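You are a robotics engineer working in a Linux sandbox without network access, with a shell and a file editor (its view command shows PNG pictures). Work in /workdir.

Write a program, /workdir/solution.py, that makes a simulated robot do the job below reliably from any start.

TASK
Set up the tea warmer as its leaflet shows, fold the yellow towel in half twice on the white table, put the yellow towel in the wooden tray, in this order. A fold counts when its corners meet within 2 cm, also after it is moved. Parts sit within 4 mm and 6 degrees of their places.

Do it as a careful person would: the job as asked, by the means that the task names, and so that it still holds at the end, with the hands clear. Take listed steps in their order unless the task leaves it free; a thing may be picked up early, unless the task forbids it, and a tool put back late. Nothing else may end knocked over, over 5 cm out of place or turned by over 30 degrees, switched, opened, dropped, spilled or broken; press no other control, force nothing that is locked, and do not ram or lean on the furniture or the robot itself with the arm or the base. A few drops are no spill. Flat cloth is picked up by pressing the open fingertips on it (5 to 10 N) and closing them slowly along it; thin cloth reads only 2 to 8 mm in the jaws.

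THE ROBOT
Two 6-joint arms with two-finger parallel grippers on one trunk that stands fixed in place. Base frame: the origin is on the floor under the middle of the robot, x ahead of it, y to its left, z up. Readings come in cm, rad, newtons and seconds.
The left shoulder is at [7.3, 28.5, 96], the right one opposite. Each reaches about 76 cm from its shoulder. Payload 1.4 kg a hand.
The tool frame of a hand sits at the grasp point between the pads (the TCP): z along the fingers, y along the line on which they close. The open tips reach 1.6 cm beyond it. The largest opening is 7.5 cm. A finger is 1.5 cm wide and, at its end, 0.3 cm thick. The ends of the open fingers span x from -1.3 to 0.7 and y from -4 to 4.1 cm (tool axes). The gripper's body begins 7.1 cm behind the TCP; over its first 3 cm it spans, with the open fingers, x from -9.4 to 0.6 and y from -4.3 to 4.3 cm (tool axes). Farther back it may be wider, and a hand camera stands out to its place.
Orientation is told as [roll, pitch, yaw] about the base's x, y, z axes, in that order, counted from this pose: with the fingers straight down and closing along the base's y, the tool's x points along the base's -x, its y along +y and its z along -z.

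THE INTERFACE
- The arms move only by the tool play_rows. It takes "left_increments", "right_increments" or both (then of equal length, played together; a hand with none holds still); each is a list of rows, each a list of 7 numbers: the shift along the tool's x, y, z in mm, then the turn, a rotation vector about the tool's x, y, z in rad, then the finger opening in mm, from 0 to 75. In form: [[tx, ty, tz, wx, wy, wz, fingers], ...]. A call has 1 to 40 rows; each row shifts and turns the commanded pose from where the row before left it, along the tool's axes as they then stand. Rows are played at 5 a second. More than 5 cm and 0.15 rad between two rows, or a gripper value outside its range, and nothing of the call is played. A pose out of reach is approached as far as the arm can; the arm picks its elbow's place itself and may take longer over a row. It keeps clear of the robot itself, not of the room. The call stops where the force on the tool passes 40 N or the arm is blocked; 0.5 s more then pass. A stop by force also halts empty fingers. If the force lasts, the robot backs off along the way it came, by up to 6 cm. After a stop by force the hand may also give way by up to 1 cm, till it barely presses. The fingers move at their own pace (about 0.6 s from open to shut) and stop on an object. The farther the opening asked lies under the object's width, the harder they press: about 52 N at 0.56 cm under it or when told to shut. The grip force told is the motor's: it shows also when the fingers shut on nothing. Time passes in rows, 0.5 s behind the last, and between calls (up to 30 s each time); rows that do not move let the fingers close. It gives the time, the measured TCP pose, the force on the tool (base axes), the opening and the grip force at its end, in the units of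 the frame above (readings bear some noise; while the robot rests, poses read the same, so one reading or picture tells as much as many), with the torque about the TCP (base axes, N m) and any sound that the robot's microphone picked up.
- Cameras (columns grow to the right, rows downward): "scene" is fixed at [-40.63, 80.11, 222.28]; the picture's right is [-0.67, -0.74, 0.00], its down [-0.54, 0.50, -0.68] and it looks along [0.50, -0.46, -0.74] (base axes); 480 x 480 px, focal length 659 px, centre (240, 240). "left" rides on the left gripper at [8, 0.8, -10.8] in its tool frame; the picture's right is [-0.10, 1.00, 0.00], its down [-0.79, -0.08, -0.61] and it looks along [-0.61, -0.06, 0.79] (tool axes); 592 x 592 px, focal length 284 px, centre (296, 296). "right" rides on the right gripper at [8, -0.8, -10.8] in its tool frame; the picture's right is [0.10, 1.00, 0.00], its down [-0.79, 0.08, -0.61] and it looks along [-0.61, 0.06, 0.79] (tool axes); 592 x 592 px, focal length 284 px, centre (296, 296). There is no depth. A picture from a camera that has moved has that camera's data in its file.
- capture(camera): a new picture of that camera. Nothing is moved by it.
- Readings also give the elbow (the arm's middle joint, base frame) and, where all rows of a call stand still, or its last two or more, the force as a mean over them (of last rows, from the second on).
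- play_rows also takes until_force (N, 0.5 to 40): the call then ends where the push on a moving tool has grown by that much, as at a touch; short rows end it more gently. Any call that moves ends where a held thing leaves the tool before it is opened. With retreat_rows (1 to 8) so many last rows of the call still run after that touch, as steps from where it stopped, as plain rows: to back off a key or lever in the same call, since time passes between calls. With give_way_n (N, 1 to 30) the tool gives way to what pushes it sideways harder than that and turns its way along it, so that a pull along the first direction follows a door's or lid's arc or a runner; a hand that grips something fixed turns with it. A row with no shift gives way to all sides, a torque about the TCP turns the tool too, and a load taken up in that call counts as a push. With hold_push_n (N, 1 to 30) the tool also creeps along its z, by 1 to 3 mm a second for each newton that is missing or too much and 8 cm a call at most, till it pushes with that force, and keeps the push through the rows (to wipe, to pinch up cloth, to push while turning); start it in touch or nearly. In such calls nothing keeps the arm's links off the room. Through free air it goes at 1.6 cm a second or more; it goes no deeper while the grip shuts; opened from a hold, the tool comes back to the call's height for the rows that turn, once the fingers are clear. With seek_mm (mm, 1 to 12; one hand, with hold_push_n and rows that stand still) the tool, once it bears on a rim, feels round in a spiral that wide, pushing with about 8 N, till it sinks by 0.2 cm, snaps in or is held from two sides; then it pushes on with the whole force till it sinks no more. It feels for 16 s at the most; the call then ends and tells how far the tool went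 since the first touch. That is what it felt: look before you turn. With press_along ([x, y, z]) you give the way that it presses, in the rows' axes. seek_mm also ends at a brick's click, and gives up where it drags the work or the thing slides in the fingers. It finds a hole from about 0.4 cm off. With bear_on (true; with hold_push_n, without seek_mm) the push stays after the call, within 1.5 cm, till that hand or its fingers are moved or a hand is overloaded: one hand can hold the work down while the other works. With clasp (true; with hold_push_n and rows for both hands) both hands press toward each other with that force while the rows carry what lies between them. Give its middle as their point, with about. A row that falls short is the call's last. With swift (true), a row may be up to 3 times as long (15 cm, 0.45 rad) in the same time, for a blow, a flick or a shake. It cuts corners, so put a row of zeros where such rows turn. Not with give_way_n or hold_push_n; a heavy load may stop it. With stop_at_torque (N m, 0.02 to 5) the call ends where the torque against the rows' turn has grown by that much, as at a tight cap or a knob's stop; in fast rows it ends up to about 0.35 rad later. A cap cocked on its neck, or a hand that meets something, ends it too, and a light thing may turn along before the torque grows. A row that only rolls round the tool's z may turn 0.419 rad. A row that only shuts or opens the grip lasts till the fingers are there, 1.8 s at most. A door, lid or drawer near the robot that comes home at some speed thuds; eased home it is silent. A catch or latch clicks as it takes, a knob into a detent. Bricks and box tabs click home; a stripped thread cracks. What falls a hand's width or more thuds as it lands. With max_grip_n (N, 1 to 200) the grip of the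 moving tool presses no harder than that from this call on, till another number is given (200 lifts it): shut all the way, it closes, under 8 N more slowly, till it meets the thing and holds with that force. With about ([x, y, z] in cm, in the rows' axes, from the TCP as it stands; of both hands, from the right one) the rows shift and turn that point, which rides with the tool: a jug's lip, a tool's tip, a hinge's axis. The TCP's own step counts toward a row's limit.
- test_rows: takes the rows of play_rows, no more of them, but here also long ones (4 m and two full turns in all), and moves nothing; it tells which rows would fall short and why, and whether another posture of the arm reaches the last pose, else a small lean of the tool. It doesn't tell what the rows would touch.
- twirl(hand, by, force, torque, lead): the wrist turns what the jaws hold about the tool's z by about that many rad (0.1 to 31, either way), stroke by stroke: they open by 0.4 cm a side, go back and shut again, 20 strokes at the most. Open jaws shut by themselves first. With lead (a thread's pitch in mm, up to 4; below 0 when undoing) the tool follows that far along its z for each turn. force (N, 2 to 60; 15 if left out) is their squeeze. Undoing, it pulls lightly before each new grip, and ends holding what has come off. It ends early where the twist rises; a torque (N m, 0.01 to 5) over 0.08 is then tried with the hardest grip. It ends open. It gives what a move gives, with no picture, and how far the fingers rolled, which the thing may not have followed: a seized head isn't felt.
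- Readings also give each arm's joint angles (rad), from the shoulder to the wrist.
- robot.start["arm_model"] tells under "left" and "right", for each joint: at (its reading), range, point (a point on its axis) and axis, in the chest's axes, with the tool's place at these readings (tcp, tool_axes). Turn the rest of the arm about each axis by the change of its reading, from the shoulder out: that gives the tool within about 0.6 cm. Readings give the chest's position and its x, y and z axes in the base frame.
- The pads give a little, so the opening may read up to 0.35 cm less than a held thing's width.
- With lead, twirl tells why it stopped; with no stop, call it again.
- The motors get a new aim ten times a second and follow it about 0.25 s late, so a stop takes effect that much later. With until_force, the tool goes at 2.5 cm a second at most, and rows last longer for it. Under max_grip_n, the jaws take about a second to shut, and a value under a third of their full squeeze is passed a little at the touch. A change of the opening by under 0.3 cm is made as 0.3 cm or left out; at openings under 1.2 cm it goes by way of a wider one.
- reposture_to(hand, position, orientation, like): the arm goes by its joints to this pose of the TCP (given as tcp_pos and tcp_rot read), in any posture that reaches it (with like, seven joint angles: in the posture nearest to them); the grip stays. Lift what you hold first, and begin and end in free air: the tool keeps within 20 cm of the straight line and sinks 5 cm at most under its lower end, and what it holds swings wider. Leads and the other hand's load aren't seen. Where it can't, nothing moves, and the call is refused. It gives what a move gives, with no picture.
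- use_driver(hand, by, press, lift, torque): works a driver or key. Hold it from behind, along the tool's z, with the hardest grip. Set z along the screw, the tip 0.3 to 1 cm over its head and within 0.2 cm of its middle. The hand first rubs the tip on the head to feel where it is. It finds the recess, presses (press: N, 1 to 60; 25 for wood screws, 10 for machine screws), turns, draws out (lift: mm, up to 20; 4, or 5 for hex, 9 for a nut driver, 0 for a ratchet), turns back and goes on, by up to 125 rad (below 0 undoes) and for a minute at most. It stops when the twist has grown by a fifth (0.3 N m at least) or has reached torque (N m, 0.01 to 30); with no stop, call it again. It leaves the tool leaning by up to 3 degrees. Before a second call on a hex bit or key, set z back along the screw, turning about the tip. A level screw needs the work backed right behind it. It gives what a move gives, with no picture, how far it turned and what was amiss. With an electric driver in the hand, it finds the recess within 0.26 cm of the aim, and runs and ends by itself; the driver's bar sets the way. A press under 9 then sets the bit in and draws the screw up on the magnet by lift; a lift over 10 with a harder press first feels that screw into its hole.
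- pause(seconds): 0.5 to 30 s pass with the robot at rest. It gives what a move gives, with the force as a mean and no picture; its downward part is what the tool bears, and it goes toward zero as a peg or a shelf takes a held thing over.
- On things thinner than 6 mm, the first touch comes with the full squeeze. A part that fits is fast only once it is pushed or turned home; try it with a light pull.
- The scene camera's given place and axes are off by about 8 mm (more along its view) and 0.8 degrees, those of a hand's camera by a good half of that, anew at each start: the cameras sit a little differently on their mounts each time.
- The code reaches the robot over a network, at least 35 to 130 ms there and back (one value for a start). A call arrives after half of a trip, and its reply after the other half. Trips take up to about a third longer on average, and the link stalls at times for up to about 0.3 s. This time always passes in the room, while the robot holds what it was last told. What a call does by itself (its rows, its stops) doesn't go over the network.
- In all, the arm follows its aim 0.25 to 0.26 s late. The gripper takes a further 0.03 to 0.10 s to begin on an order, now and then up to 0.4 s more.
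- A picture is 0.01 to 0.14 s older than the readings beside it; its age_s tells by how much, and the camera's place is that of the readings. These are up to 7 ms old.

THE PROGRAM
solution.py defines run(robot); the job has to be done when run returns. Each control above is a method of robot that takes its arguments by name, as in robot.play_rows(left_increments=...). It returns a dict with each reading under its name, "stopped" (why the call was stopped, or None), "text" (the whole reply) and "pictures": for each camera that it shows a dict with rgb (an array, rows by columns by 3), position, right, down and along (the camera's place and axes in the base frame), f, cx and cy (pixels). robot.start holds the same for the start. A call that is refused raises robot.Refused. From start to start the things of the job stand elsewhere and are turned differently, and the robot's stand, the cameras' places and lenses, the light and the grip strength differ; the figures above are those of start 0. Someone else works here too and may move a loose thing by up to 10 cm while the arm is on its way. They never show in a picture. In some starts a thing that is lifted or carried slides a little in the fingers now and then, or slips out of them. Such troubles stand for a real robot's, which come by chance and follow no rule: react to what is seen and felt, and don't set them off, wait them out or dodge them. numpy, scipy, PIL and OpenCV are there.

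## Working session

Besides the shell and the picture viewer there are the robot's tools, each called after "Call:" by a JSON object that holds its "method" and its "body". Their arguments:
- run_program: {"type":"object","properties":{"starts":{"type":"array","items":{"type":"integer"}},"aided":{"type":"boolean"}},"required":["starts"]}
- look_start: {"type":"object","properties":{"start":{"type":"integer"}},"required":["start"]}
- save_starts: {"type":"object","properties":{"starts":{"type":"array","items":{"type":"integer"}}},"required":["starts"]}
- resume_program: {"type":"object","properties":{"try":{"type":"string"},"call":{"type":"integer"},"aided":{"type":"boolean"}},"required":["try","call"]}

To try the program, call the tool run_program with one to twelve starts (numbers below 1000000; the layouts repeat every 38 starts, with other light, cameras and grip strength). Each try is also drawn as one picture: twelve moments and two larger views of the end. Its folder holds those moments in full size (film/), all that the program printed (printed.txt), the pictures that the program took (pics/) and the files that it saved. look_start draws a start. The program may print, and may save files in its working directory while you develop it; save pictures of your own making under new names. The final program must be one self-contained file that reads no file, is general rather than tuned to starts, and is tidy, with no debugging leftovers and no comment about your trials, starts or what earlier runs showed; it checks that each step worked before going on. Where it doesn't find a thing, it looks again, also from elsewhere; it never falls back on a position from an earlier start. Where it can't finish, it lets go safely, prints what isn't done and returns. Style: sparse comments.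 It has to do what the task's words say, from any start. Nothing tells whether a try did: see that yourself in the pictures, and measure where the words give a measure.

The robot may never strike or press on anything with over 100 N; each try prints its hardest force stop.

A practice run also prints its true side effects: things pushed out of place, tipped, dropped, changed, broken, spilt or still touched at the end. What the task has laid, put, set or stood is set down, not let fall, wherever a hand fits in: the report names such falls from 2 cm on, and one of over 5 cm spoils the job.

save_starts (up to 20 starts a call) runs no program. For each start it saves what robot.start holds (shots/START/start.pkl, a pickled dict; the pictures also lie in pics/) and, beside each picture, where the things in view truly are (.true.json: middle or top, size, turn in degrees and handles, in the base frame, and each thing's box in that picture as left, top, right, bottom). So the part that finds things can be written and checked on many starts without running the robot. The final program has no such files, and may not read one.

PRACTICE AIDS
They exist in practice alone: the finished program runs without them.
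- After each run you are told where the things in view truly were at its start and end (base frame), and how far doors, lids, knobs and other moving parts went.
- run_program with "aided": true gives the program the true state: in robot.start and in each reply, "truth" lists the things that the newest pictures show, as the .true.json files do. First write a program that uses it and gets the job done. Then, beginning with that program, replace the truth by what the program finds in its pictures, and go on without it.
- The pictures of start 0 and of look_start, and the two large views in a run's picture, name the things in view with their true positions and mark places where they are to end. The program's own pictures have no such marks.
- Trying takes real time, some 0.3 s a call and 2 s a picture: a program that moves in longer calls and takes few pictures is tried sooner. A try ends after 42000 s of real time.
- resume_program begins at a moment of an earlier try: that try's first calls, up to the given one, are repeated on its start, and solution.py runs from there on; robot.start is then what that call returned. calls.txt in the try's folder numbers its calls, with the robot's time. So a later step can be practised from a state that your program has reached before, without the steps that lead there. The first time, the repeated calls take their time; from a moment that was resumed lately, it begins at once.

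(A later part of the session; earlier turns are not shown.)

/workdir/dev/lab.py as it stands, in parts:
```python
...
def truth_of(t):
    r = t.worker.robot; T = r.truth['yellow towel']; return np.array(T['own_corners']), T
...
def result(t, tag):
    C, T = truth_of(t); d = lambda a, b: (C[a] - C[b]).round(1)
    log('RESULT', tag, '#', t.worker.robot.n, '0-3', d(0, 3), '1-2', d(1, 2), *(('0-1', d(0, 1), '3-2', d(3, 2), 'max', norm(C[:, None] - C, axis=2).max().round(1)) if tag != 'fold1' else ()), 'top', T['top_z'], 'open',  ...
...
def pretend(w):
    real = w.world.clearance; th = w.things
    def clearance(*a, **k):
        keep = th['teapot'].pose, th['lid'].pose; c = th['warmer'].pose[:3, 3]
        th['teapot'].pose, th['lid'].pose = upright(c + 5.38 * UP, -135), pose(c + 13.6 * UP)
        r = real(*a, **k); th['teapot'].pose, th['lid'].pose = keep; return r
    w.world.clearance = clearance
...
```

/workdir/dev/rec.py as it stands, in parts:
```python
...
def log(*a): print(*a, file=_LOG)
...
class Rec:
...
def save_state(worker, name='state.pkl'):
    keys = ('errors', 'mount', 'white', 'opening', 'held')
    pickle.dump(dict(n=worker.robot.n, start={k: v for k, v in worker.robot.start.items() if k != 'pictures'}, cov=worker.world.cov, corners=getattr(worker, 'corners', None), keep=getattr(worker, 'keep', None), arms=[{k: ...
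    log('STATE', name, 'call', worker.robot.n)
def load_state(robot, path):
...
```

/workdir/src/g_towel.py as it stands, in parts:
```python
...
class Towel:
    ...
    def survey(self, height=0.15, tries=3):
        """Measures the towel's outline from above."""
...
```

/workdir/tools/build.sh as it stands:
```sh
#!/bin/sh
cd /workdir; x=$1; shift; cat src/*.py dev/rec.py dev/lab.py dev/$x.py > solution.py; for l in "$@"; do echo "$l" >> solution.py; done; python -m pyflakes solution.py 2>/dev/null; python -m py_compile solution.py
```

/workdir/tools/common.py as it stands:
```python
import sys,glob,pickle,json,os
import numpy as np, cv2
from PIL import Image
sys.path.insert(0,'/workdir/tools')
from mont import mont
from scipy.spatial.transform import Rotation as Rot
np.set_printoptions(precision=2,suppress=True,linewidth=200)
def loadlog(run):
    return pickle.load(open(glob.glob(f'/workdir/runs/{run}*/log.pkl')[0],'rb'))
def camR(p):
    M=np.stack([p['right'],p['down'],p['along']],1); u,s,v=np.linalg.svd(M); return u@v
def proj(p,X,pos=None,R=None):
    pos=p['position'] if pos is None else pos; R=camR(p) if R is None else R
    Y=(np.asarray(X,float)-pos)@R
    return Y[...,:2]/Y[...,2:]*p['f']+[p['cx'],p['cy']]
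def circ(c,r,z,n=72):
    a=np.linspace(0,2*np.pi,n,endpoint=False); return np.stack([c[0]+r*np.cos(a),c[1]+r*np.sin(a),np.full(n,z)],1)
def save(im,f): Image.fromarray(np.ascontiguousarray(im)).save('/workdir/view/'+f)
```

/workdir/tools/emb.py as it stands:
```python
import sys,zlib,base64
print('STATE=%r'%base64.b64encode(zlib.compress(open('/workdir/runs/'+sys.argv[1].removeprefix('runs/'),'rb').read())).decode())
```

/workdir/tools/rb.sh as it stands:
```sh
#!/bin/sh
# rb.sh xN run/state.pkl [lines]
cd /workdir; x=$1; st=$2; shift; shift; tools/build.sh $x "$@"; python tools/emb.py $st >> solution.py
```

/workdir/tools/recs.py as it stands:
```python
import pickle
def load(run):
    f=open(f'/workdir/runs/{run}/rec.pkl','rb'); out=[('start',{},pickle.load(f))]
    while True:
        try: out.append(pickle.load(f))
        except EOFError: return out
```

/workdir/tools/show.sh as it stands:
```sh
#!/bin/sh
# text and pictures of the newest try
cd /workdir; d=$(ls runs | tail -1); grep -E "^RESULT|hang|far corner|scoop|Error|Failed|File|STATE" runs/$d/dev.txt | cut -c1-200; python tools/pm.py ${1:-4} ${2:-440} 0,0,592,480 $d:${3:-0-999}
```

View /workdir/view/m.png

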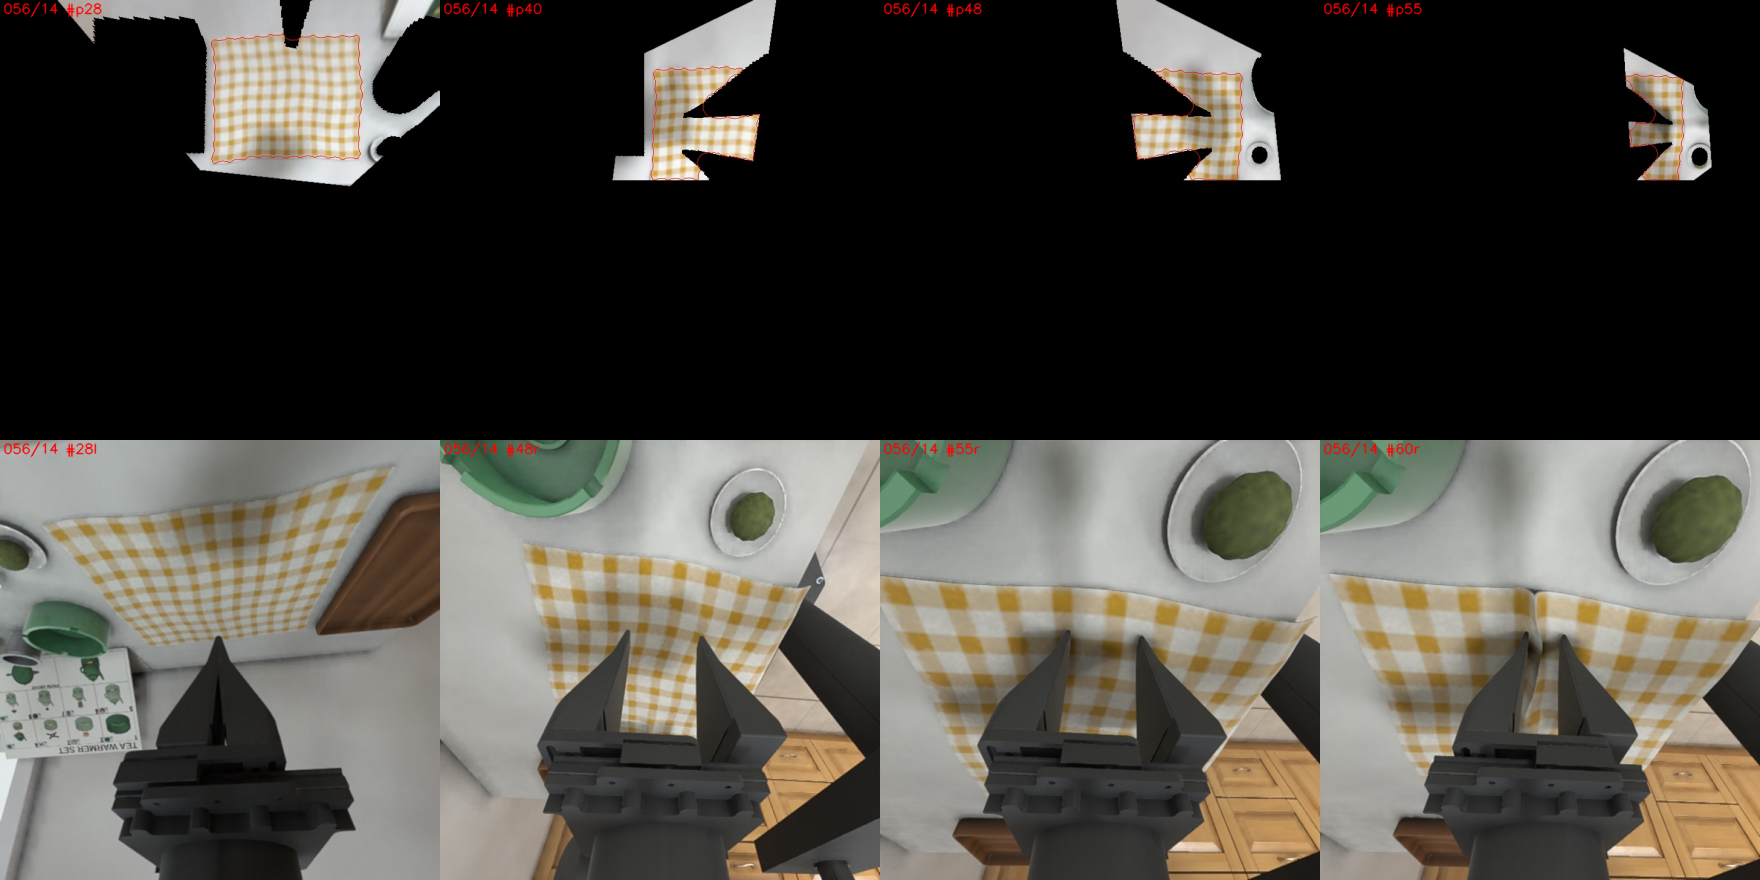

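```bash
cd /workdir && cat tools/tc.py; sed -n '/#49 /,/#70 /p' runs/056_start14/dev.txt | cut -c1-200; python tools/tc.py 056_start14 2>&1 | sed -n 1,80p | cut -c1-160 | grep -E "^ *#?(4[0-9]|5[0-9]|6[0-9]|70)"; python tools/pm.py 3 600 100,120,492,420 056_start14:55,57,60,59,69,70
```

```text
"""tc.py run lo hi: true towel corners at each picture, with the fingertips"""
import sys; sys.path.insert(0,'/workdir/tools')
import numpy as np
from recs import load
from scipy.spatial.transform import Rotation as Rot
np.set_printoptions(precision=1, suppress=True, linewidth=220)
run=sys.argv[1]; R=load(run); lo,hi=int(sys.argv[2]),int(sys.argv[3])
first=[int(l.split()[0][1:]) for l in open(f'/workdir/runs/{run}/dev.txt') if l.startswith('  #')][0]
tips={}; last=None
for i,(n,k,r) in enumerate(R):
    i+=first-1
    for h in ('left','right'):
        if h+'_tcp_pos' in r: tips[h]=np.array(r[h+'_tcp_pos'])+Rot.from_euler('xyz',r[h+'_tcp_rot']).apply(np.diag([-1,1,-1])@[.65,0,1.57])
    t=[t for t in r.get('truth') or [] if 'towel' in t['name']]
    if t and n=='capture' and lo<=i<=hi:
        s=' '.join(str(np.array(c)) for c in t[0]['own_corners'])
        if s!=last: print(i,'L',tips['left'],'R',tips['right'],'|',s,t[0]['top_z'])
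        last=s
  #49 t91 r n3 [ 48.15 -22.17  78.11] [-2.  0. 88.] F [-2.1, -1.0, 0.2] w 4.79 0.1    7.0s
  #50 t92 r n3 [ 48.07 -21.76  76.54] [-2.  0. 88.] F [-2.6, -1.8, 0.7] w 4.79 0.1    3.4s
  #51 t93 r n1 [ 48.24 -21.72  76.48] [-2.  0. 88.] F [1.0, 0.3, 0.1] w 4.79 0.2    2.3s
  #52 t95 r n10 [ 48.48 -21.66  75.77] [-3.  0. 88.] F [-2.4, 1.0, 7.6] w 4.79 0.4 {'hold_push_n': 9}   9.0s
  #53 t97 r n5 [ 48.52 -21.66  75.73] [-3.  0. 88.] F [-2.2, 0.4, 9.3] w 4.79 0.1 {'hold_push_n': 9}   5.9s
  #54 t98 r n5 [ 48.63 -21.69  75.69] [-2.  1. 87.] F [-2.9, 0.3, 9.3] w 4.78 0.1 {'hold_push_n': 9}   5.0s
   press right 54 [ 0.4  0.1 -0.1] slope [-0.6 -0.3 -0. ] 9.3
  #55 capture {'camera': 'right'} 0.7s
  #56 t102 r n5 [ 49.18 -21.78  75.77] [-3.  1. 88.] F [1.2, 0.9, 9.4] w 4.0 0.2 {'max_grip_n': 200}   10.0s
  #57 capture {'camera': 'right'} 0.8s
RESULT fed right 0.0 [0.35 0.4 ]
  #58 t105 l n7 [48.83  8.04 75.77] [ -0.   0. -89.] F [-2.2, 0.1, 5.9] w 2.33 0.9 {'max_grip_n': 200}   10.4s
  #58 t105 r n7 [ 49.02 -21.74  75.73] [-3.  1. 88.] F [-1.5, 1.1, 9.6] w 2.28 1.4 {'max_grip_n': 200}   10.4s
  #59 capture {'camera': 'left'} 0.8s
RESULT fed left 0.0 [1.2 1.1]
  #60 capture {'camera': 'right'} 1.7s
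RESULT fed right 0.0 [1.3  1.15]
  #61 t106 l n2 [48.84  8.07 75.8 ] [ -0.   0. -89.] F [-1.5, -0.2, 4.5] w 2.33 1.1    4.0s
  #61 t106 r n2 [ 49.   -21.8   75.83] [-3.  1. 88.] F [-0.5, 0.3, 4.7] w 2.24 0.4    4.0s
  #62 t107 l n1 [48.83  8.06 75.83] [ -0.   0. -89.] F [0.1, -0.4, 3.7] w 2.33 0.2    2.7s
  #62 t107 r n1 [ 49.   -21.81  75.89] [-3.  1. 88.] F [-0.8, 0.7, 2.6] w 2.24 0.5    2.7s
  #63 t108 l n1 [48.83  8.07 75.85] [ -0.   0. -89.] F [-0.5, -0.2, 2.8] w 2.33 0.1    2.7s
  #63 t108 r n1 [ 48.98 -21.81  75.92] [-3.  1. 88.] F [0.4, -0.1, 1.9] w 2.24 0.4    2.7s
  #64 t109 l n1 [48.81  8.07 75.89] [ -0.   0. -89.] F [-0.5, -0.7, 1.4] w 2.33 0.3    2.5s
  #64 t109 r n1 [ 48.84 -21.85  75.95] [-3.  1. 88.] F [1.3, 0.4, 0.9] w 2.24 0.2    2.5s
  #65 t110 l n1 [48.8   8.08 75.92] [ -0.   0. -89.] F [0.4, -0.7, 1.0] w 2.31 0.4    2.6s
  #66 t110 l n1 [48.64  8.19 76.09] [ -1.   0. -89.] F [-0.8, 0.2, 0.3] w 2.31 0.1    2.5s
  #67 t119 l n9 [48.6   8.16 76.08] [ -1.   0. -89.] F [0.8, -0.1, 0.1] w 0.24 51.8 {'max_grip_n': 200}   21.4s
  #67 t119 r n9 [ 48.54 -21.79  75.96] [-2.  0. 88.] F [-0.3, 0.4, 1.7] w 0.2 52.4 {'max_grip_n': 200}   21.4s
RESULT held [0.24, 0.2]
  #68 t122 l n12 [48.06  8.5  93.67] [  7.  -4. -90.] F [3.7, -2.1, 0.2] w 0.24 52.3    8.3s
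  #68 t122 r n12 [ 48.12 -21.96  93.66] [-1.  1. 88.] F [-2.4, -0.2, -0.4] w 0.2 52.4    8.3s
  #69 capture {'camera': 'left'} 0.6s
  #70 capture {'camera': 'right'} 0.6s
```

View /workdir/view/m.png

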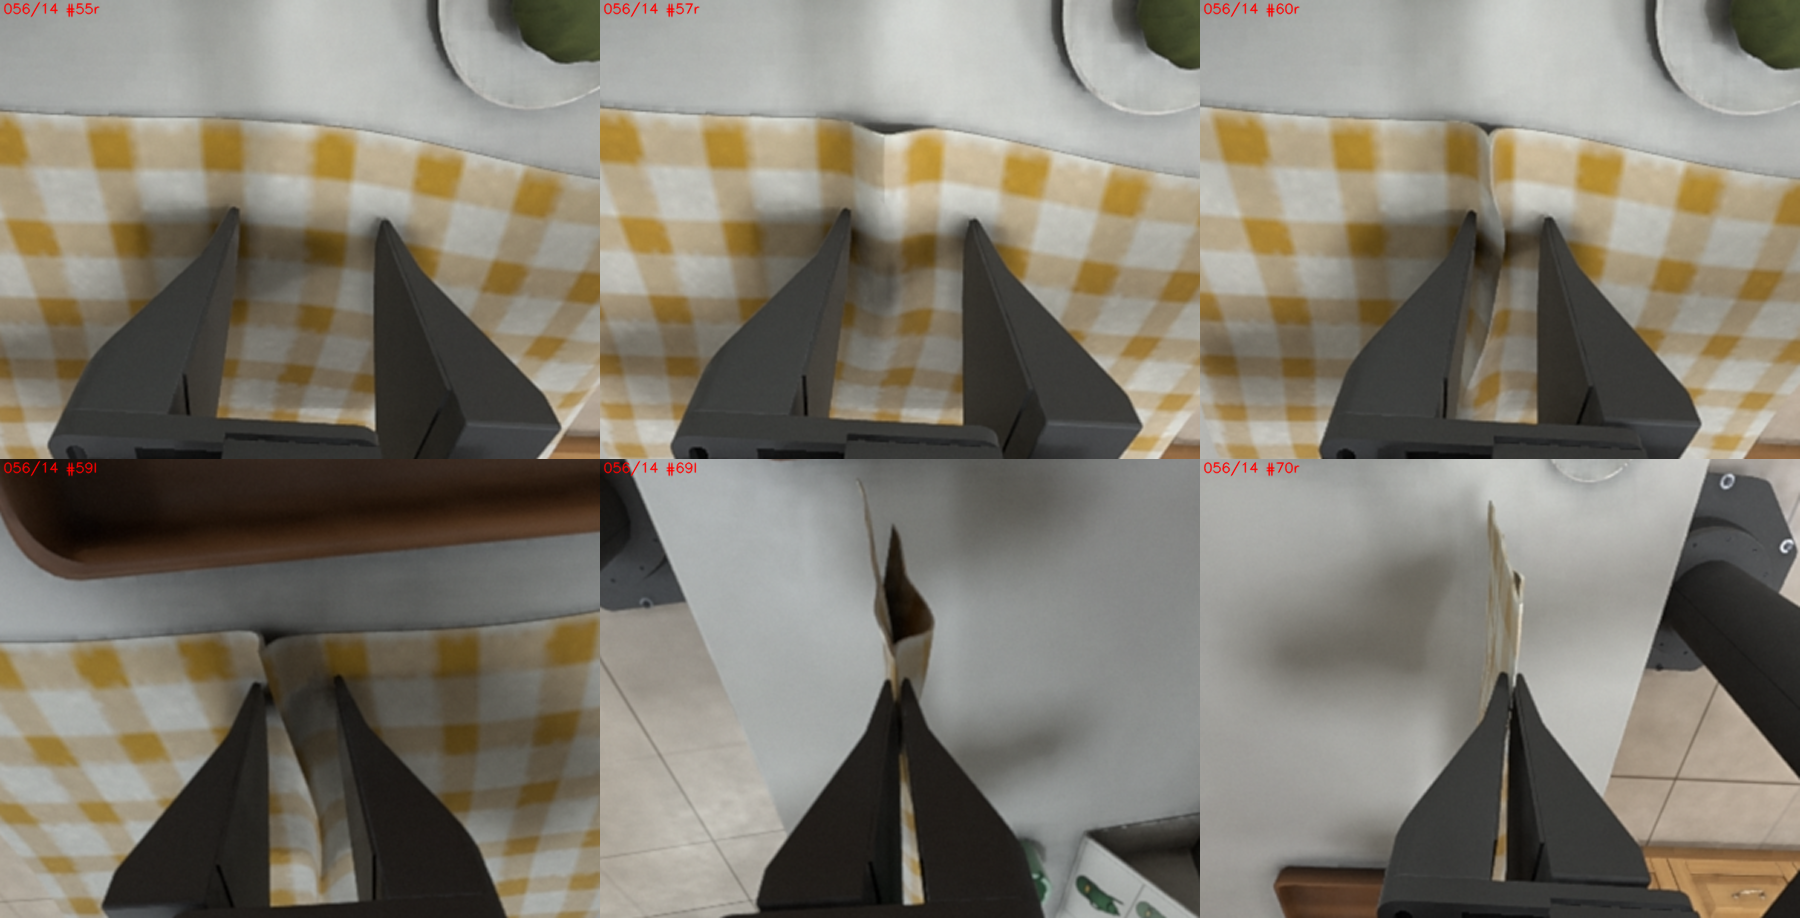

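```bash
cd /workdir && grep -E "hang" runs/056_start2/dev.txt | sed -n 5,8p | cut -c1-200; grep -E "hang" runs/056_start11/dev.txt | sed -n 5,8p | cut -c1-200; python tools/pm.py 4 440 0,0,592,480 056_start2:78-99 056_start11:82-98
```

```text
   hang 90 [44.3  6.7  8.1] [0.22]  [  5.9   4.1   7.1   7.8 -14.8   0.1   7.9 -15.8   0.2   6.7   2.5   9.1]
   hang 93 [45.6 -5.6  1.6] [0.22]  [ 6.7  0.3  3.2  6.5 -2.5  0.1  6.6 -3.5  0.1  7.1 -0.3  3.2]
   hang 97 [ 45.2 -11.5   5.8] [3.02]  [7.4 4.4 1.1 6.9 3.4 0.1 7.  2.4 0.1 7.8 4.4 0.9]
   hang 108 [45.9  4.7 22.5] [0.32]  [ 7.  -2.3  8.2  6.1  1.9  5.   6.5  1.1  4.4  7.1 -1.6  7.5]
   hang 89 [32.1 12.1  8.2] [0.21]  [  6.7  18.8   4.6   8.8 -15.3   0.1   8.7 -16.3   0.1   6.5  17.1   5. ]
   hang 92 [33.5 -0.8  1.3] [0.21]  [ 7.   0.6  3.7  7.4 -2.4  0.1  7.3 -3.4  0.1  6.8  0.1  3. ]
   hang 96 [33.6 -6.5  6.1] [3.01]  [6.9 6.3 3.7 7.3 3.3 0.1 7.2 2.3 0.1 6.7 5.8 3. ]
   hang 107 [33.8  9.8 22.2] [0.28]  [ 6.1 -3.2  7.3  5.5  1.8  4.3  6.   1.2  3.9  5.5 -1.2  6.6]
```

View /workdir/view/m.png

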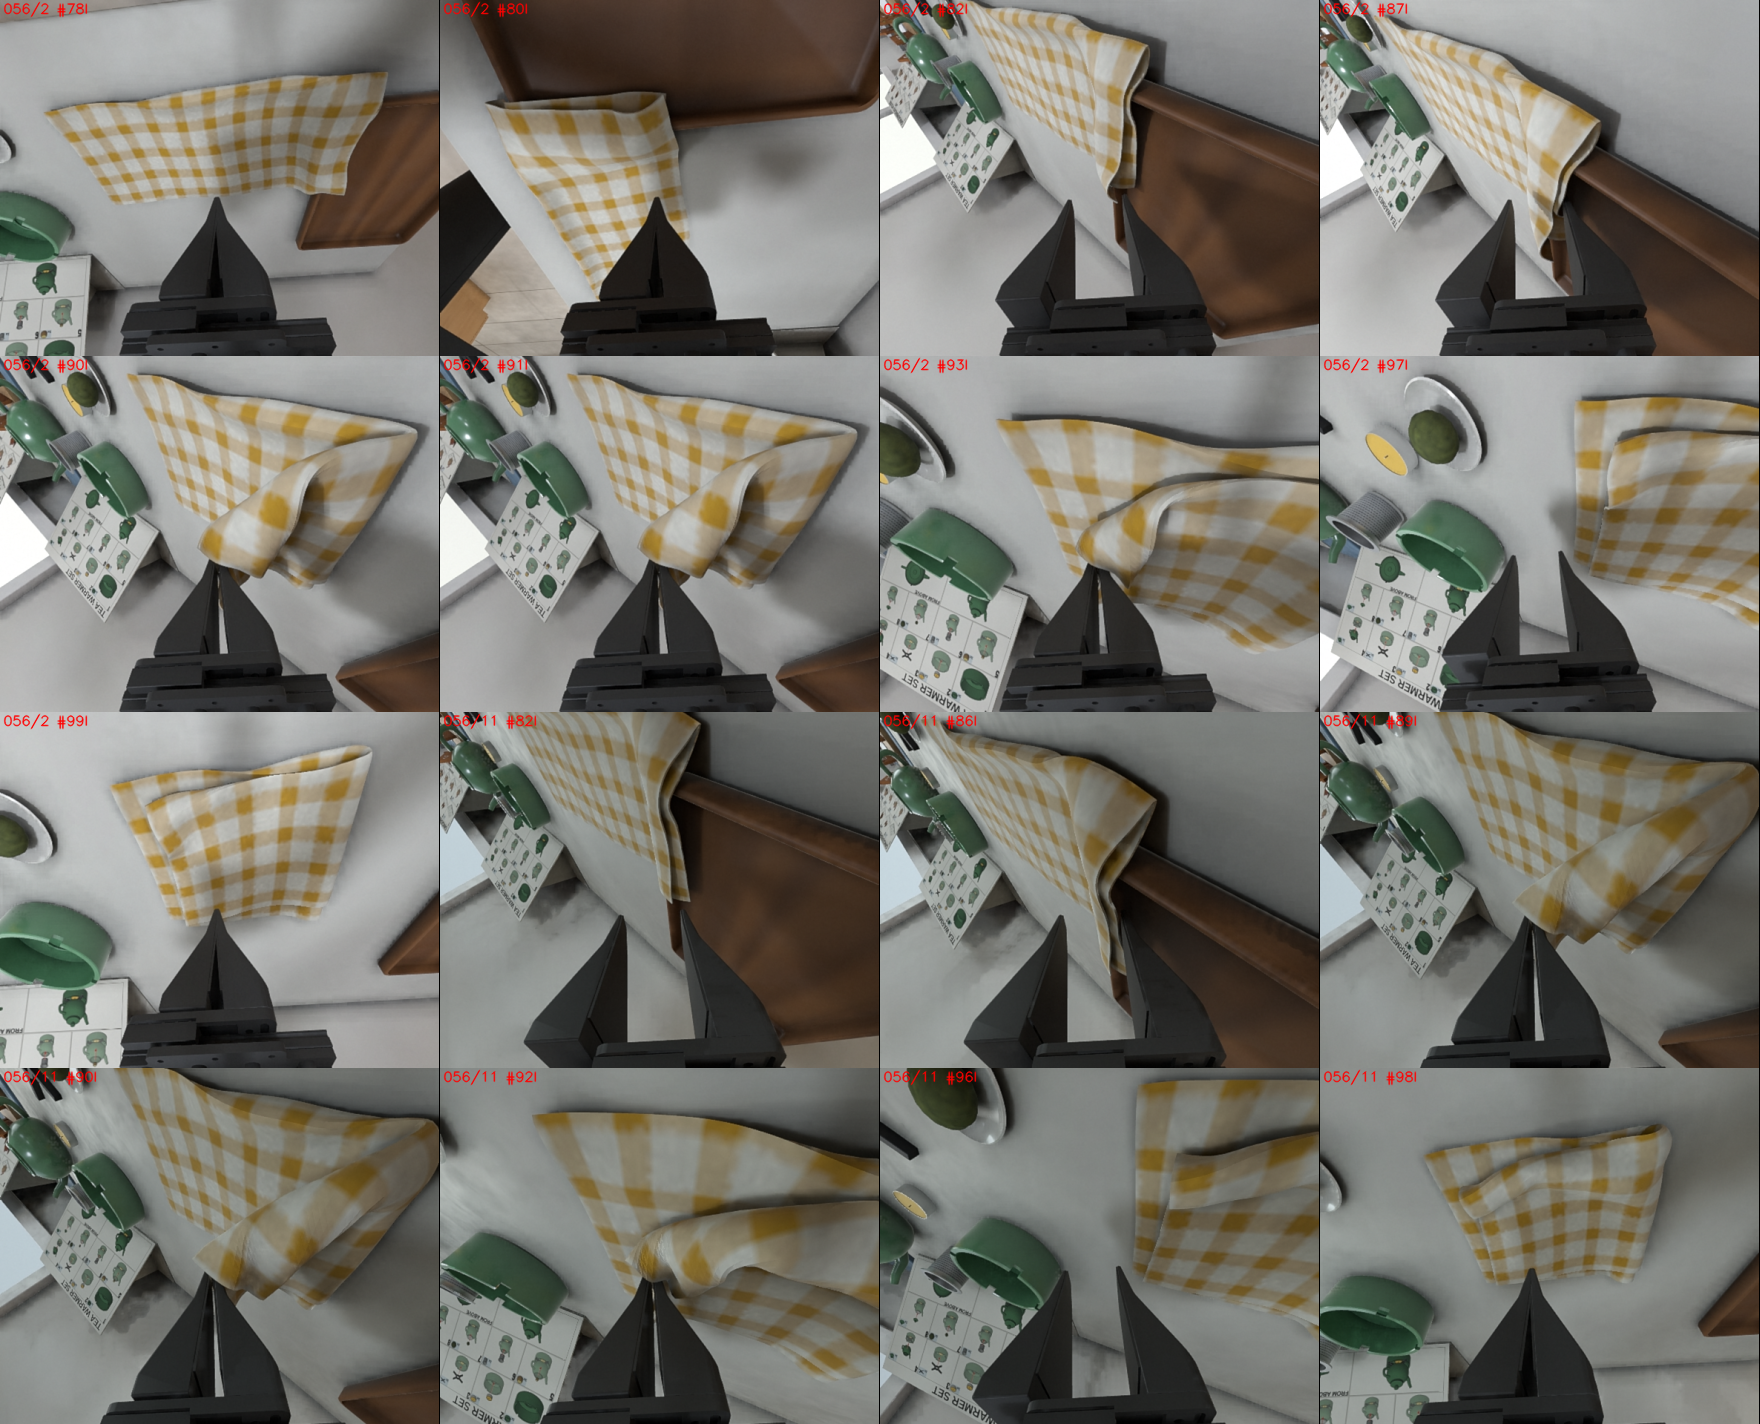

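```bash
cd /workdir && cat dev/x15.py; cat tools/ed.py; cat > dev/x15.py <<'EOF'
def run(robot):
    robot = Rec(robot)
    try:
        w = load_state(robot, STATE); pretend(w); t = Towel(w); t.corners = w.corners
        if w.keep: t.brink = w.keep[0]
        L, R = w.arms; arm = L
        def keep(name): w.corners = t.corners; w.keep = t.brink,; save_state(w, name)
        def look(tag):
            t.survey(.8, 1); result(t, tag); log('RESULT   ', truth_of(t)[0].ravel().round(1))
        g = dict(globals(), **locals()); exec(V, g)
    except Exception:
        log(traceback.format_exc()); print(traceback.format_exc()[-100:])
EOF
tools/rb.sh x15 056_start2/state2.pkl "V='''
def drag(point, shift, force, yaw=-90, opening=7.0):
    arm.opening = opening
    start = t.hand_at(arm, point, 0.6, yaw)
    w.travel(arm, raised(start, 4))
    t.press(arm, start, force)
    a = tip_of(arm); debug_picture(t, arm); result(t, 'pressed')
    w.follow({arm: [shifted(arm.pose, np.r_[shift, 0])]}, 0.5)
    log('RESULT moved', tip_of(arm) - a, arm.force); debug_picture(t, arm)
    w.lift(arm, 6)
C = t.corners; end = (C[1] + C[2]) / 2
drag(end + [0, 6], np.array([-0.5, -1.5]), 2)
look('drag1')
drag(end + [0, 6], np.array([0, 1.0]), 2)
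look('drag2')
drag(end + [0, 6], np.array([1.0, 0]), 2)
look('drag3')
'''"
```

```text
def facing(t, middle, gap_, lean, z, phi=0):
    left = heading(90 + phi)[:2]
    return {a: tip_pose(on_table(middle + left * a.sign * gap_ / 2, z), phi - 90 * a.sign, lean) for a in t.worker.arms}
def probe(t, P):
    rows = {a.side + '_increments': rows_between(a.reading, a.commands([T]), [4.8], [1]) for a, T in P.items()}
    return t.worker.robot.test_rows(**rows)['text']
def run(robot):
    robot = Rec(robot)
    try:
        w = load_state(robot, STATE); pretend(w); t = Towel(w); C = t.corners = w.corners; L, R = w.arms
        m = C.mean(0); fw = unit(C[2] + C[3] - C[0] - C[1]); left = leftward(fw); yaw = bearing_of(fw)
        exec(V, dict(globals(), **locals()))
    except Exception:
        log(traceback.format_exc()); print(traceback.format_exc()[-100:])
def sub(path, old, new, count=1):
    path = {'A':'src/a_core.py','B':'src/b_shapes.py','C':'src/c_vision.py','D':'src/d_motion.py','E':'src/e_tea.py','F':'src/f_cloth.py','G':'src/g_towel.py'}.get(path, path)
    s = open(path).read()
    assert old in s, (path, old)
    open(path, 'w').write(s.replace(old, new, count))
```

Call:
{"method": "resume_program", "body": {"try": "056_start2", "call": 99, "aided": true}}

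```text
start 2: the program ran to its end; ended at 245 s after 39 calls; force stops 0; side effects: none; picture: runs/057_start2/film.png
truly, at the start (base frame, cm): green tea warmer middle [54.0, -24.5, 76.5], turned -45.0 degrees; tealight middle [42.3, -26.7, 74.8], turned -85.0 degrees; cross grate middle [37.0, -39.5, 74.6], turned -41.0 degrees; green teapot middle [51.7, -51.4, 78.4], turned -172.0 degrees; ginger piece middle [34.2, -28.8, 74.8], turned -87.0 degrees; steel infuser middle [51.6, -36.6, 77.0], turned -94.0 degrees; blooming tea ball middle [39.9, -19.5, 76.0], turned -99.0 degrees; green teapot lid middle [35.8, -56.7, 75.9], turned -76.0 degrees; yellow towel middle [51.5, 2.9, 74.1], its own corners [[35.4, 21.2, 74.2], [36.6, -15.0, 74.3], [66.7, -14.9, 74.1], [65.5, 21.4, 74.1]], 100% lying open; white table top [56.5, -8.0, 74.0], turned -90.0 degrees; towel tray top [52.9, 33.0, 74.5], turned -1.0 degrees; little dish middle [39.9, -19.5, 74.6], turned -99.0 degrees; gingerbread roof middle [31.5, -80.5, 75.2], turned 0.0 degrees; lower tree half middle [45.5, -76.1, 78.7], turned -90.0 degrees; gingerbread fence middle [40.5, -80.5, 76.9], turned -90.0 degrees; wooden tray middle [52.9, 33.0, 75.2], turned -1.0 degrees
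truly, at the end (base frame, cm): green tea warmer middle [54.0, -24.5, 76.5], turned -45.0 degrees; tealight middle [42.3, -26.7, 74.8], turned -85.0 degrees; cross grate middle [37.0, -39.5, 74.6], turned -41.0 degrees; green teapot middle [51.7, -51.4, 78.4], turned -172.0 degrees; ginger piece middle [34.2, -28.8, 74.8], turned -87.0 degrees; steel infuser middle [51.6, -36.6, 77.0], turned -94.0 degrees; blooming tea ball middle [39.9, -19.5, 76.0], turned -99.0 degrees; green teapot lid middle [35.8, -56.7, 75.9], turned -76.0 degrees; yellow towel middle [46.1, -0.4, 74.5], its own corners [[53.9, -7.7, 75.1], [53.4, -8.7, 74.1], [53.5, -9.8, 74.1], [54.3, -7.8, 74.9]], 29% lying open; white table top [56.5, -8.0, 74.0], turned -90.0 degrees; towel tray top [52.9, 33.0, 74.5], turned -1.0 degrees; little dish middle [39.9, -19.5, 74.6], turned -99.0 degrees; wooden tray middle [52.9, 33.0, 75.2], turned -1.0 degrees
```

```bash
cd /workdir && tools/show.sh 3 520; grep "press " runs/$(ls runs | tail -1)/dev.txt
```

```text
RESULT pressed # 108 0-3 [-0.4  0.1  0.3] 1-2 [-0.1  1.   0. ] 0-1 [0.5 1.1 1.1] 3-2 [0.8 2.  0.8] max 2.4 top 76.2 open 0.29
RESULT moved [-0.36 -0.86  0.12] [0.4 0.6 3.5]
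RESULT drag1 # 113 0-3 [-0.4  0.1  0.2] 1-2 [-0.1  1.   0. ] 0-1 [0.5 1.1 1. ] 3-2 [0.8 2.  0.8] max 2.4 top 76.1 open 0.29
RESULT    [52.8 -7.5 75.1 52.3 -8.6 74.1 52.4 -9.6 74.1 53.2 -7.6 74.9]
RESULT pressed # 120 0-3 [-0.4  0.1  0.3] 1-2 [-0.1  1.   0. ] 0-1 [0.5 1.1 1. ] 3-2 [0.8 2.  0.7] max 2.4 top 76.2 open 0.29
RESULT moved [0.33 0.29 0.02] [ 1.5 -0.8  2. ]
RESULT drag2 # 125 0-3 [-0.4  0.   0.2] 1-2 [-0.2  1.   0. ] 0-1 [0.6 1.  1. ] 3-2 [0.8 2.  0.8] max 2.3 top 76.1 open 0.29
RESULT    [52.7 -7.6 75.1 52.1 -8.6 74.1 52.3 -9.6 74.1 53.1 -7.6 74.9]
RESULT pressed # 133 0-3 [-0.4  0.1  0.3] 1-2 [-0.1  1.   0. ] 0-1 [0.6 1.1 1. ] 3-2 [0.9 2.  0.7] max 2.4 top 76.2 open 0.29
RESULT moved [ 0.78  0.27 -0.09] [-0.7  1.8  2. ]
RESULT drag3 # 138 0-3 [-0.4  0.1  0.2] 1-2 [-0.1  1.1  0. ] 0-1 [0.5 1.  1. ] 3-2 [0.8 2.  0.8] max 2.4 top 76.1 open 0.29
RESULT    [53.9 -7.7 75.1 53.4 -8.7 74.1 53.5 -9.8 74.1 54.3 -7.8 74.9]
   press left 107 [-0.  -0.2 -0.1] slope [0.4 0.4 0.1] 4.0
   press left 119 [ 0.2 -0.1 -0.1] slope [0.1] 2.9
   press left 132 [ 0.1 -0.1 -0. ] slope [0.4 0.2] 3.2
```

View /workdir/view/m.png

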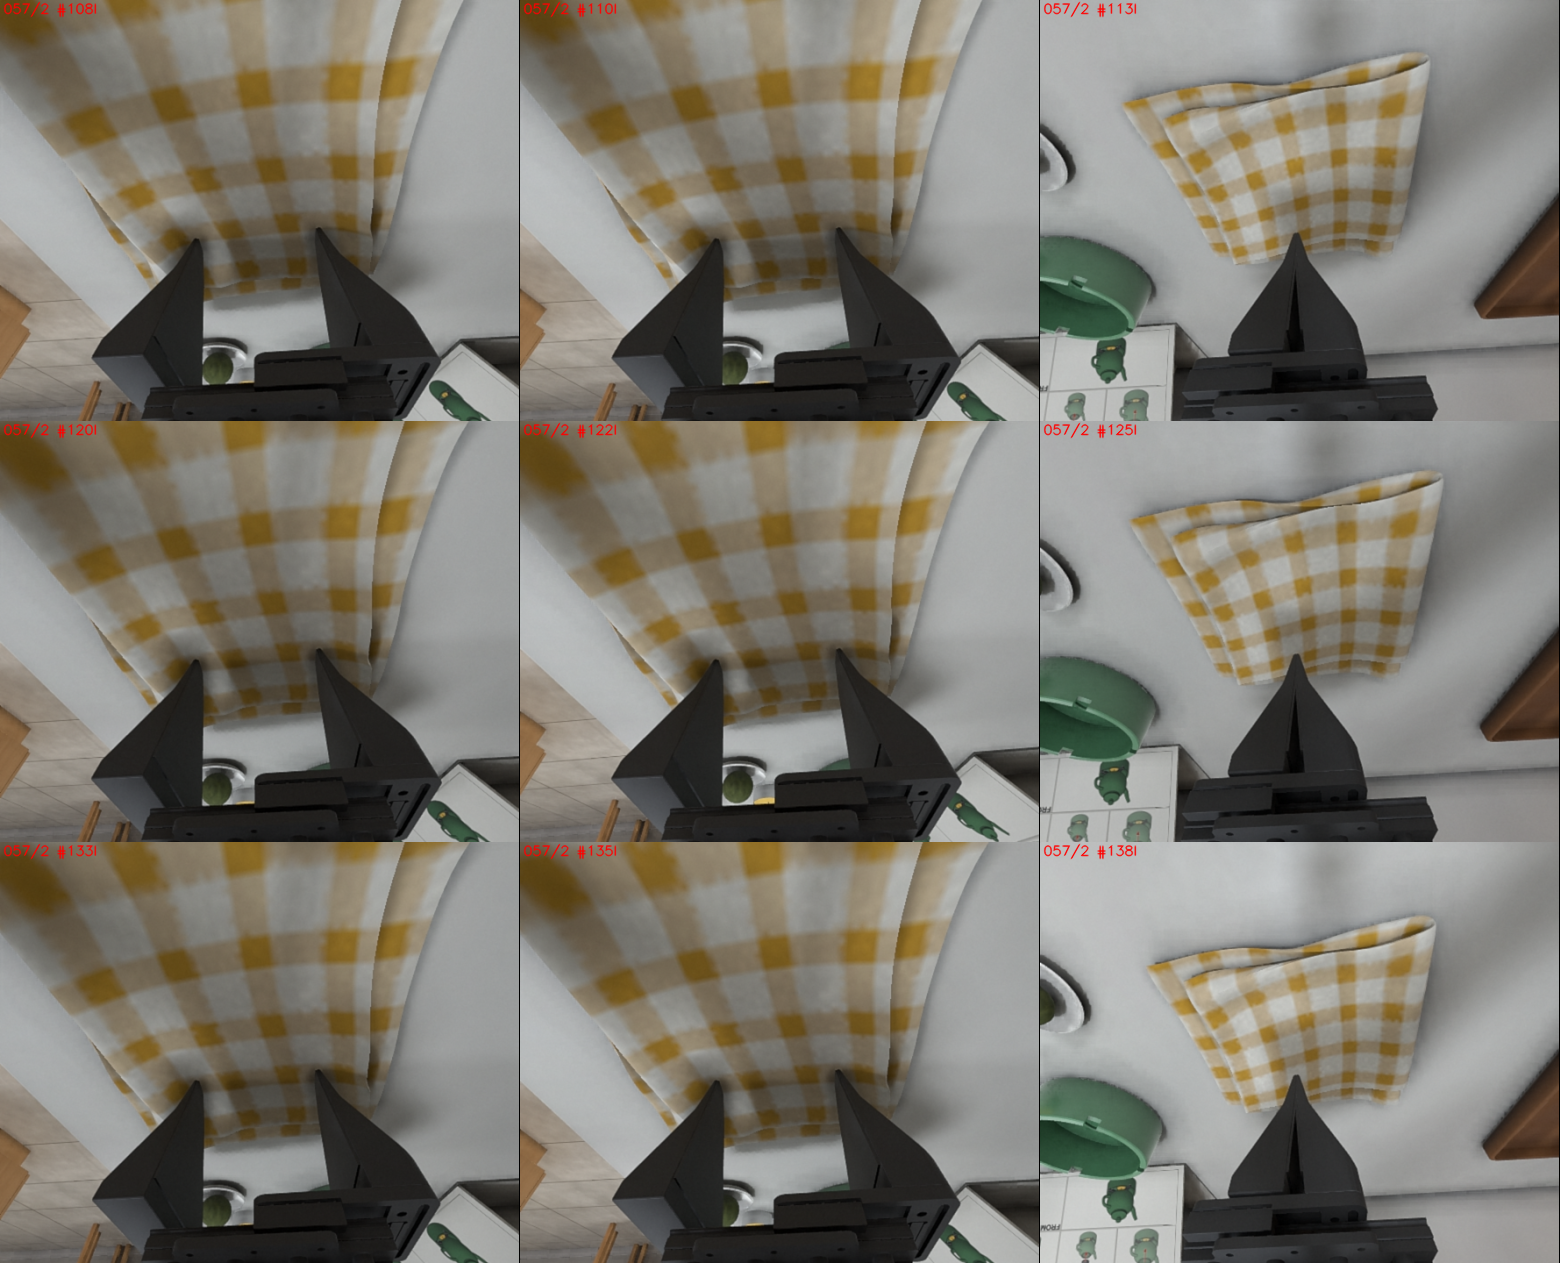

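```bash
cd /workdir && cat tools/dv.py tools/recs.py; sed -n 1,75p src/c_vision.py
```

```text
import sys,os; sys.path.insert(0,'/workdir/tools')
from common import *
import time
def log(*a): print(*a)
for _f in sorted(glob.glob('/workdir/src/*.py')): exec(compile(open(_f).read(),_f,'exec'))
NAMES={'green tea warmer':'warmer','tealight':'tealight','cross grate':'grate','green teapot':'teapot','ginger piece':'ginger','steel infuser':'infuser','blooming tea ball':'ball','green teapot lid':'lid','little dish':'dish'}
def true_poses(truth):
    out={}
    for t in truth:
        if t['name'] in NAMES:
            n=NAMES[t['name']]; T=pose([*t['centre'][:2],74.42 if n=='ball' else 74.],turn(UP*np.radians(t['yaw'])))
            if n=='teapot': T=T@pose([-.18,0,0])
            out[n]=T
    return out
def shot_truth(s):
    out={}
    for f in glob.glob(f'/workdir/shots/{s}/pics/*.true.json'):
        for t in json.load(open(f))['things']: out[t['name']]=t
    return list(out.values())
def overlay(view,edges=None,s=1,rows=400):
    im=cv2.resize(view.rgb[:rows],None,fx=s,fy=s,interpolation=cv2.INTER_CUBIC)
    for th,E in (edges or view.edges).items():
        T=th.place; u,n,a=image_normals(view,apply(T,E[:,:3]),E[:,3:6]@T[:3,:3].T)
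        e,b=edge_offsets(view.image,u,n,E[:,6:],np.full(len(E),3.)); ok=(b>.04)&(abs(e)<.6+1.5*np.hypot(.35,.025*norm(a,axis=1)))
        for q,k in zip(u,ok): cv2.circle(im,(int(q[0]*s),int(q[1]*s)),1,(0,0,255) if k else (255,0,0),-1)
    return im
import pickle
def load(run):
    f=open(f'/workdir/runs/{run}/rec.pkl','rb'); out=[('start',{},pickle.load(f))]
    while True:
        try: out.append(pickle.load(f))
        except EOFError: return out


# ---------------------------------------------------------------- pictures

HAND = 15  # label of the fingers in a rendering; parts are numbered from 1
CLEAR_ROWS = 385  # below this row a hand camera sees its own gripper


def ramp(v, low, high):
    return np.clip((v - low) / (high - low), 0, 1)


class View:
    """A white-balanced picture with the pose of its camera."""

    def __init__(self, picture, white):
        self.rgb = picture['rgb']
        self.f, self.centre = picture['f'], np.array([picture['cx'], picture['cy']])
        self.pose = pose(picture['position'], turn(turn_of(np.c_[picture['right'], picture['down'], picture['along']])))
        image = cv2.GaussianBlur(self.rgb.astype(np.float32), (0, 0), 0.7)
        pixels = image[:CLEAR_ROWS:3, ::3].reshape(-1, 3) + 1
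        if white is None:
            white = np.median(image[470:560, 230:370], axis=(0, 1))
        for spread in (0.2, 0.1, 0.06):
            ratio = pixels / white
            level = ratio.mean(1)
            neutral = np.ptp(ratio, axis=1) < spread * level
            neutral &= level > 0.65 * np.percentile(level, 90)
            if neutral.sum() > 300:
                white = np.median(pixels[neutral], axis=0)
        self.white = white
        self.image = image / white.astype(np.float32)
        self.likeness, self.lost = {}, []

    def project(self, X):
        Y = (X - self.pose[:3, 3]) @ self.pose[:3, :3]
        return Y[..., :2] / np.maximum(Y[..., 2:], 0.5) * self.f + self.centre, Y[..., 2]

    def on_plane(self, pixels, z):
        rays = np.insert((np.asarray(pixels) - self.centre) / self.f, 2, 1.0, axis=-1) @ self.pose[:3, :3].T
        return self.pose[:3, 3] + rays * (z - self.pose[2, 3]) / np.minimum(rays[..., 2:], -0.05)

    def like(self, colour):
        """How much each pixel looks like the colour, from 0 to 1."""
        if not self.likeness:
            r, g, b = cv2.split(cv2.GaussianBlur(self.image, (0, 0), 1.0))
            level = (r + g + b) / 3
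            green, yellow = (g - r) / (level + 0.1), ((r + g) / 2 - b) / (level + 0.1)
            neutral = ramp(green, 0.18, 0.08) * ramp(yellow, 0.25, 0.12)
            ground = cv2.blur(cv2.dilate(cv2.medianBlur(level, 5), np.ones((15, 15))), (15, 15))
            self.likeness = {
                'green': ramp(green, 0.08, 0.2) * ramp(yellow - green, 0.25, 0.1),
                'yellow': ramp(yellow, 0.12, 0.3) * ramp(green, 0.05, -0.02),
                'olive': ramp(yellow, 0.15, 0.3) * ramp(green, -0.06, 0.0) * ramp(yellow - green, 0.05, 0.2) * ramp(level, 0.7, 0.55),
                'brown': ramp(-green, 0.2, 0.35) * ramp(level, 0.75, 0.6),
                'table': ramp(np.hypot(green, yellow), 0.11, 0.07) * ramp(level, 0.25, 0.4),
                'black': ramp(level, 0.6, 0.4) * neutral,
                'grey': ramp(level / ground, 0.92, 0.72) * neutral * ramp(level, 0.15, 0.3),
            }
        return self.likeness[colour]


def lookup(image, pixels, outside=0):
    """Nearest values of a half-size or full-size map of the picture."""
    at = np.floor(pixels * (image.shape[1] / 592)).astype(int)
    inside = (at >= 0).all(-1) & (at[..., 0] < image.shape[1]) & (at[..., 1] < image.shape[0])
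    return np.where(inside, image[at[..., 1] * inside, at[..., 0] * inside], outside)


def render(view, clouds):
    """Half-size depth and label maps of labelled point clouds."""
    key = np.full((CLEAR_ROWS // 2, 296), 1e7, np.float32)
    for label, cloud in clouds:
        u, depth = view.project(cloud)
        keep = (depth > 2) & (u >= 0).all(1) & (u[:, 0] < 592) & (u[:, 1] < CLEAR_ROWS - 1)
```

```bash
cd /workdir && python tools/pm.py 4 440 0,0,592,400 056_start2:80 056_start11:80 056_start14:86 056_start34:99; grep -B3 "RESULT tab" runs/056_start{11,34}/dev.txt | grep capture
```

```text
runs/056_start11/dev.txt-  #80 capture {'camera': 'left'} 0.4s
runs/056_start34/dev.txt-  #99 capture {'camera': 'left'} 0.6s
```

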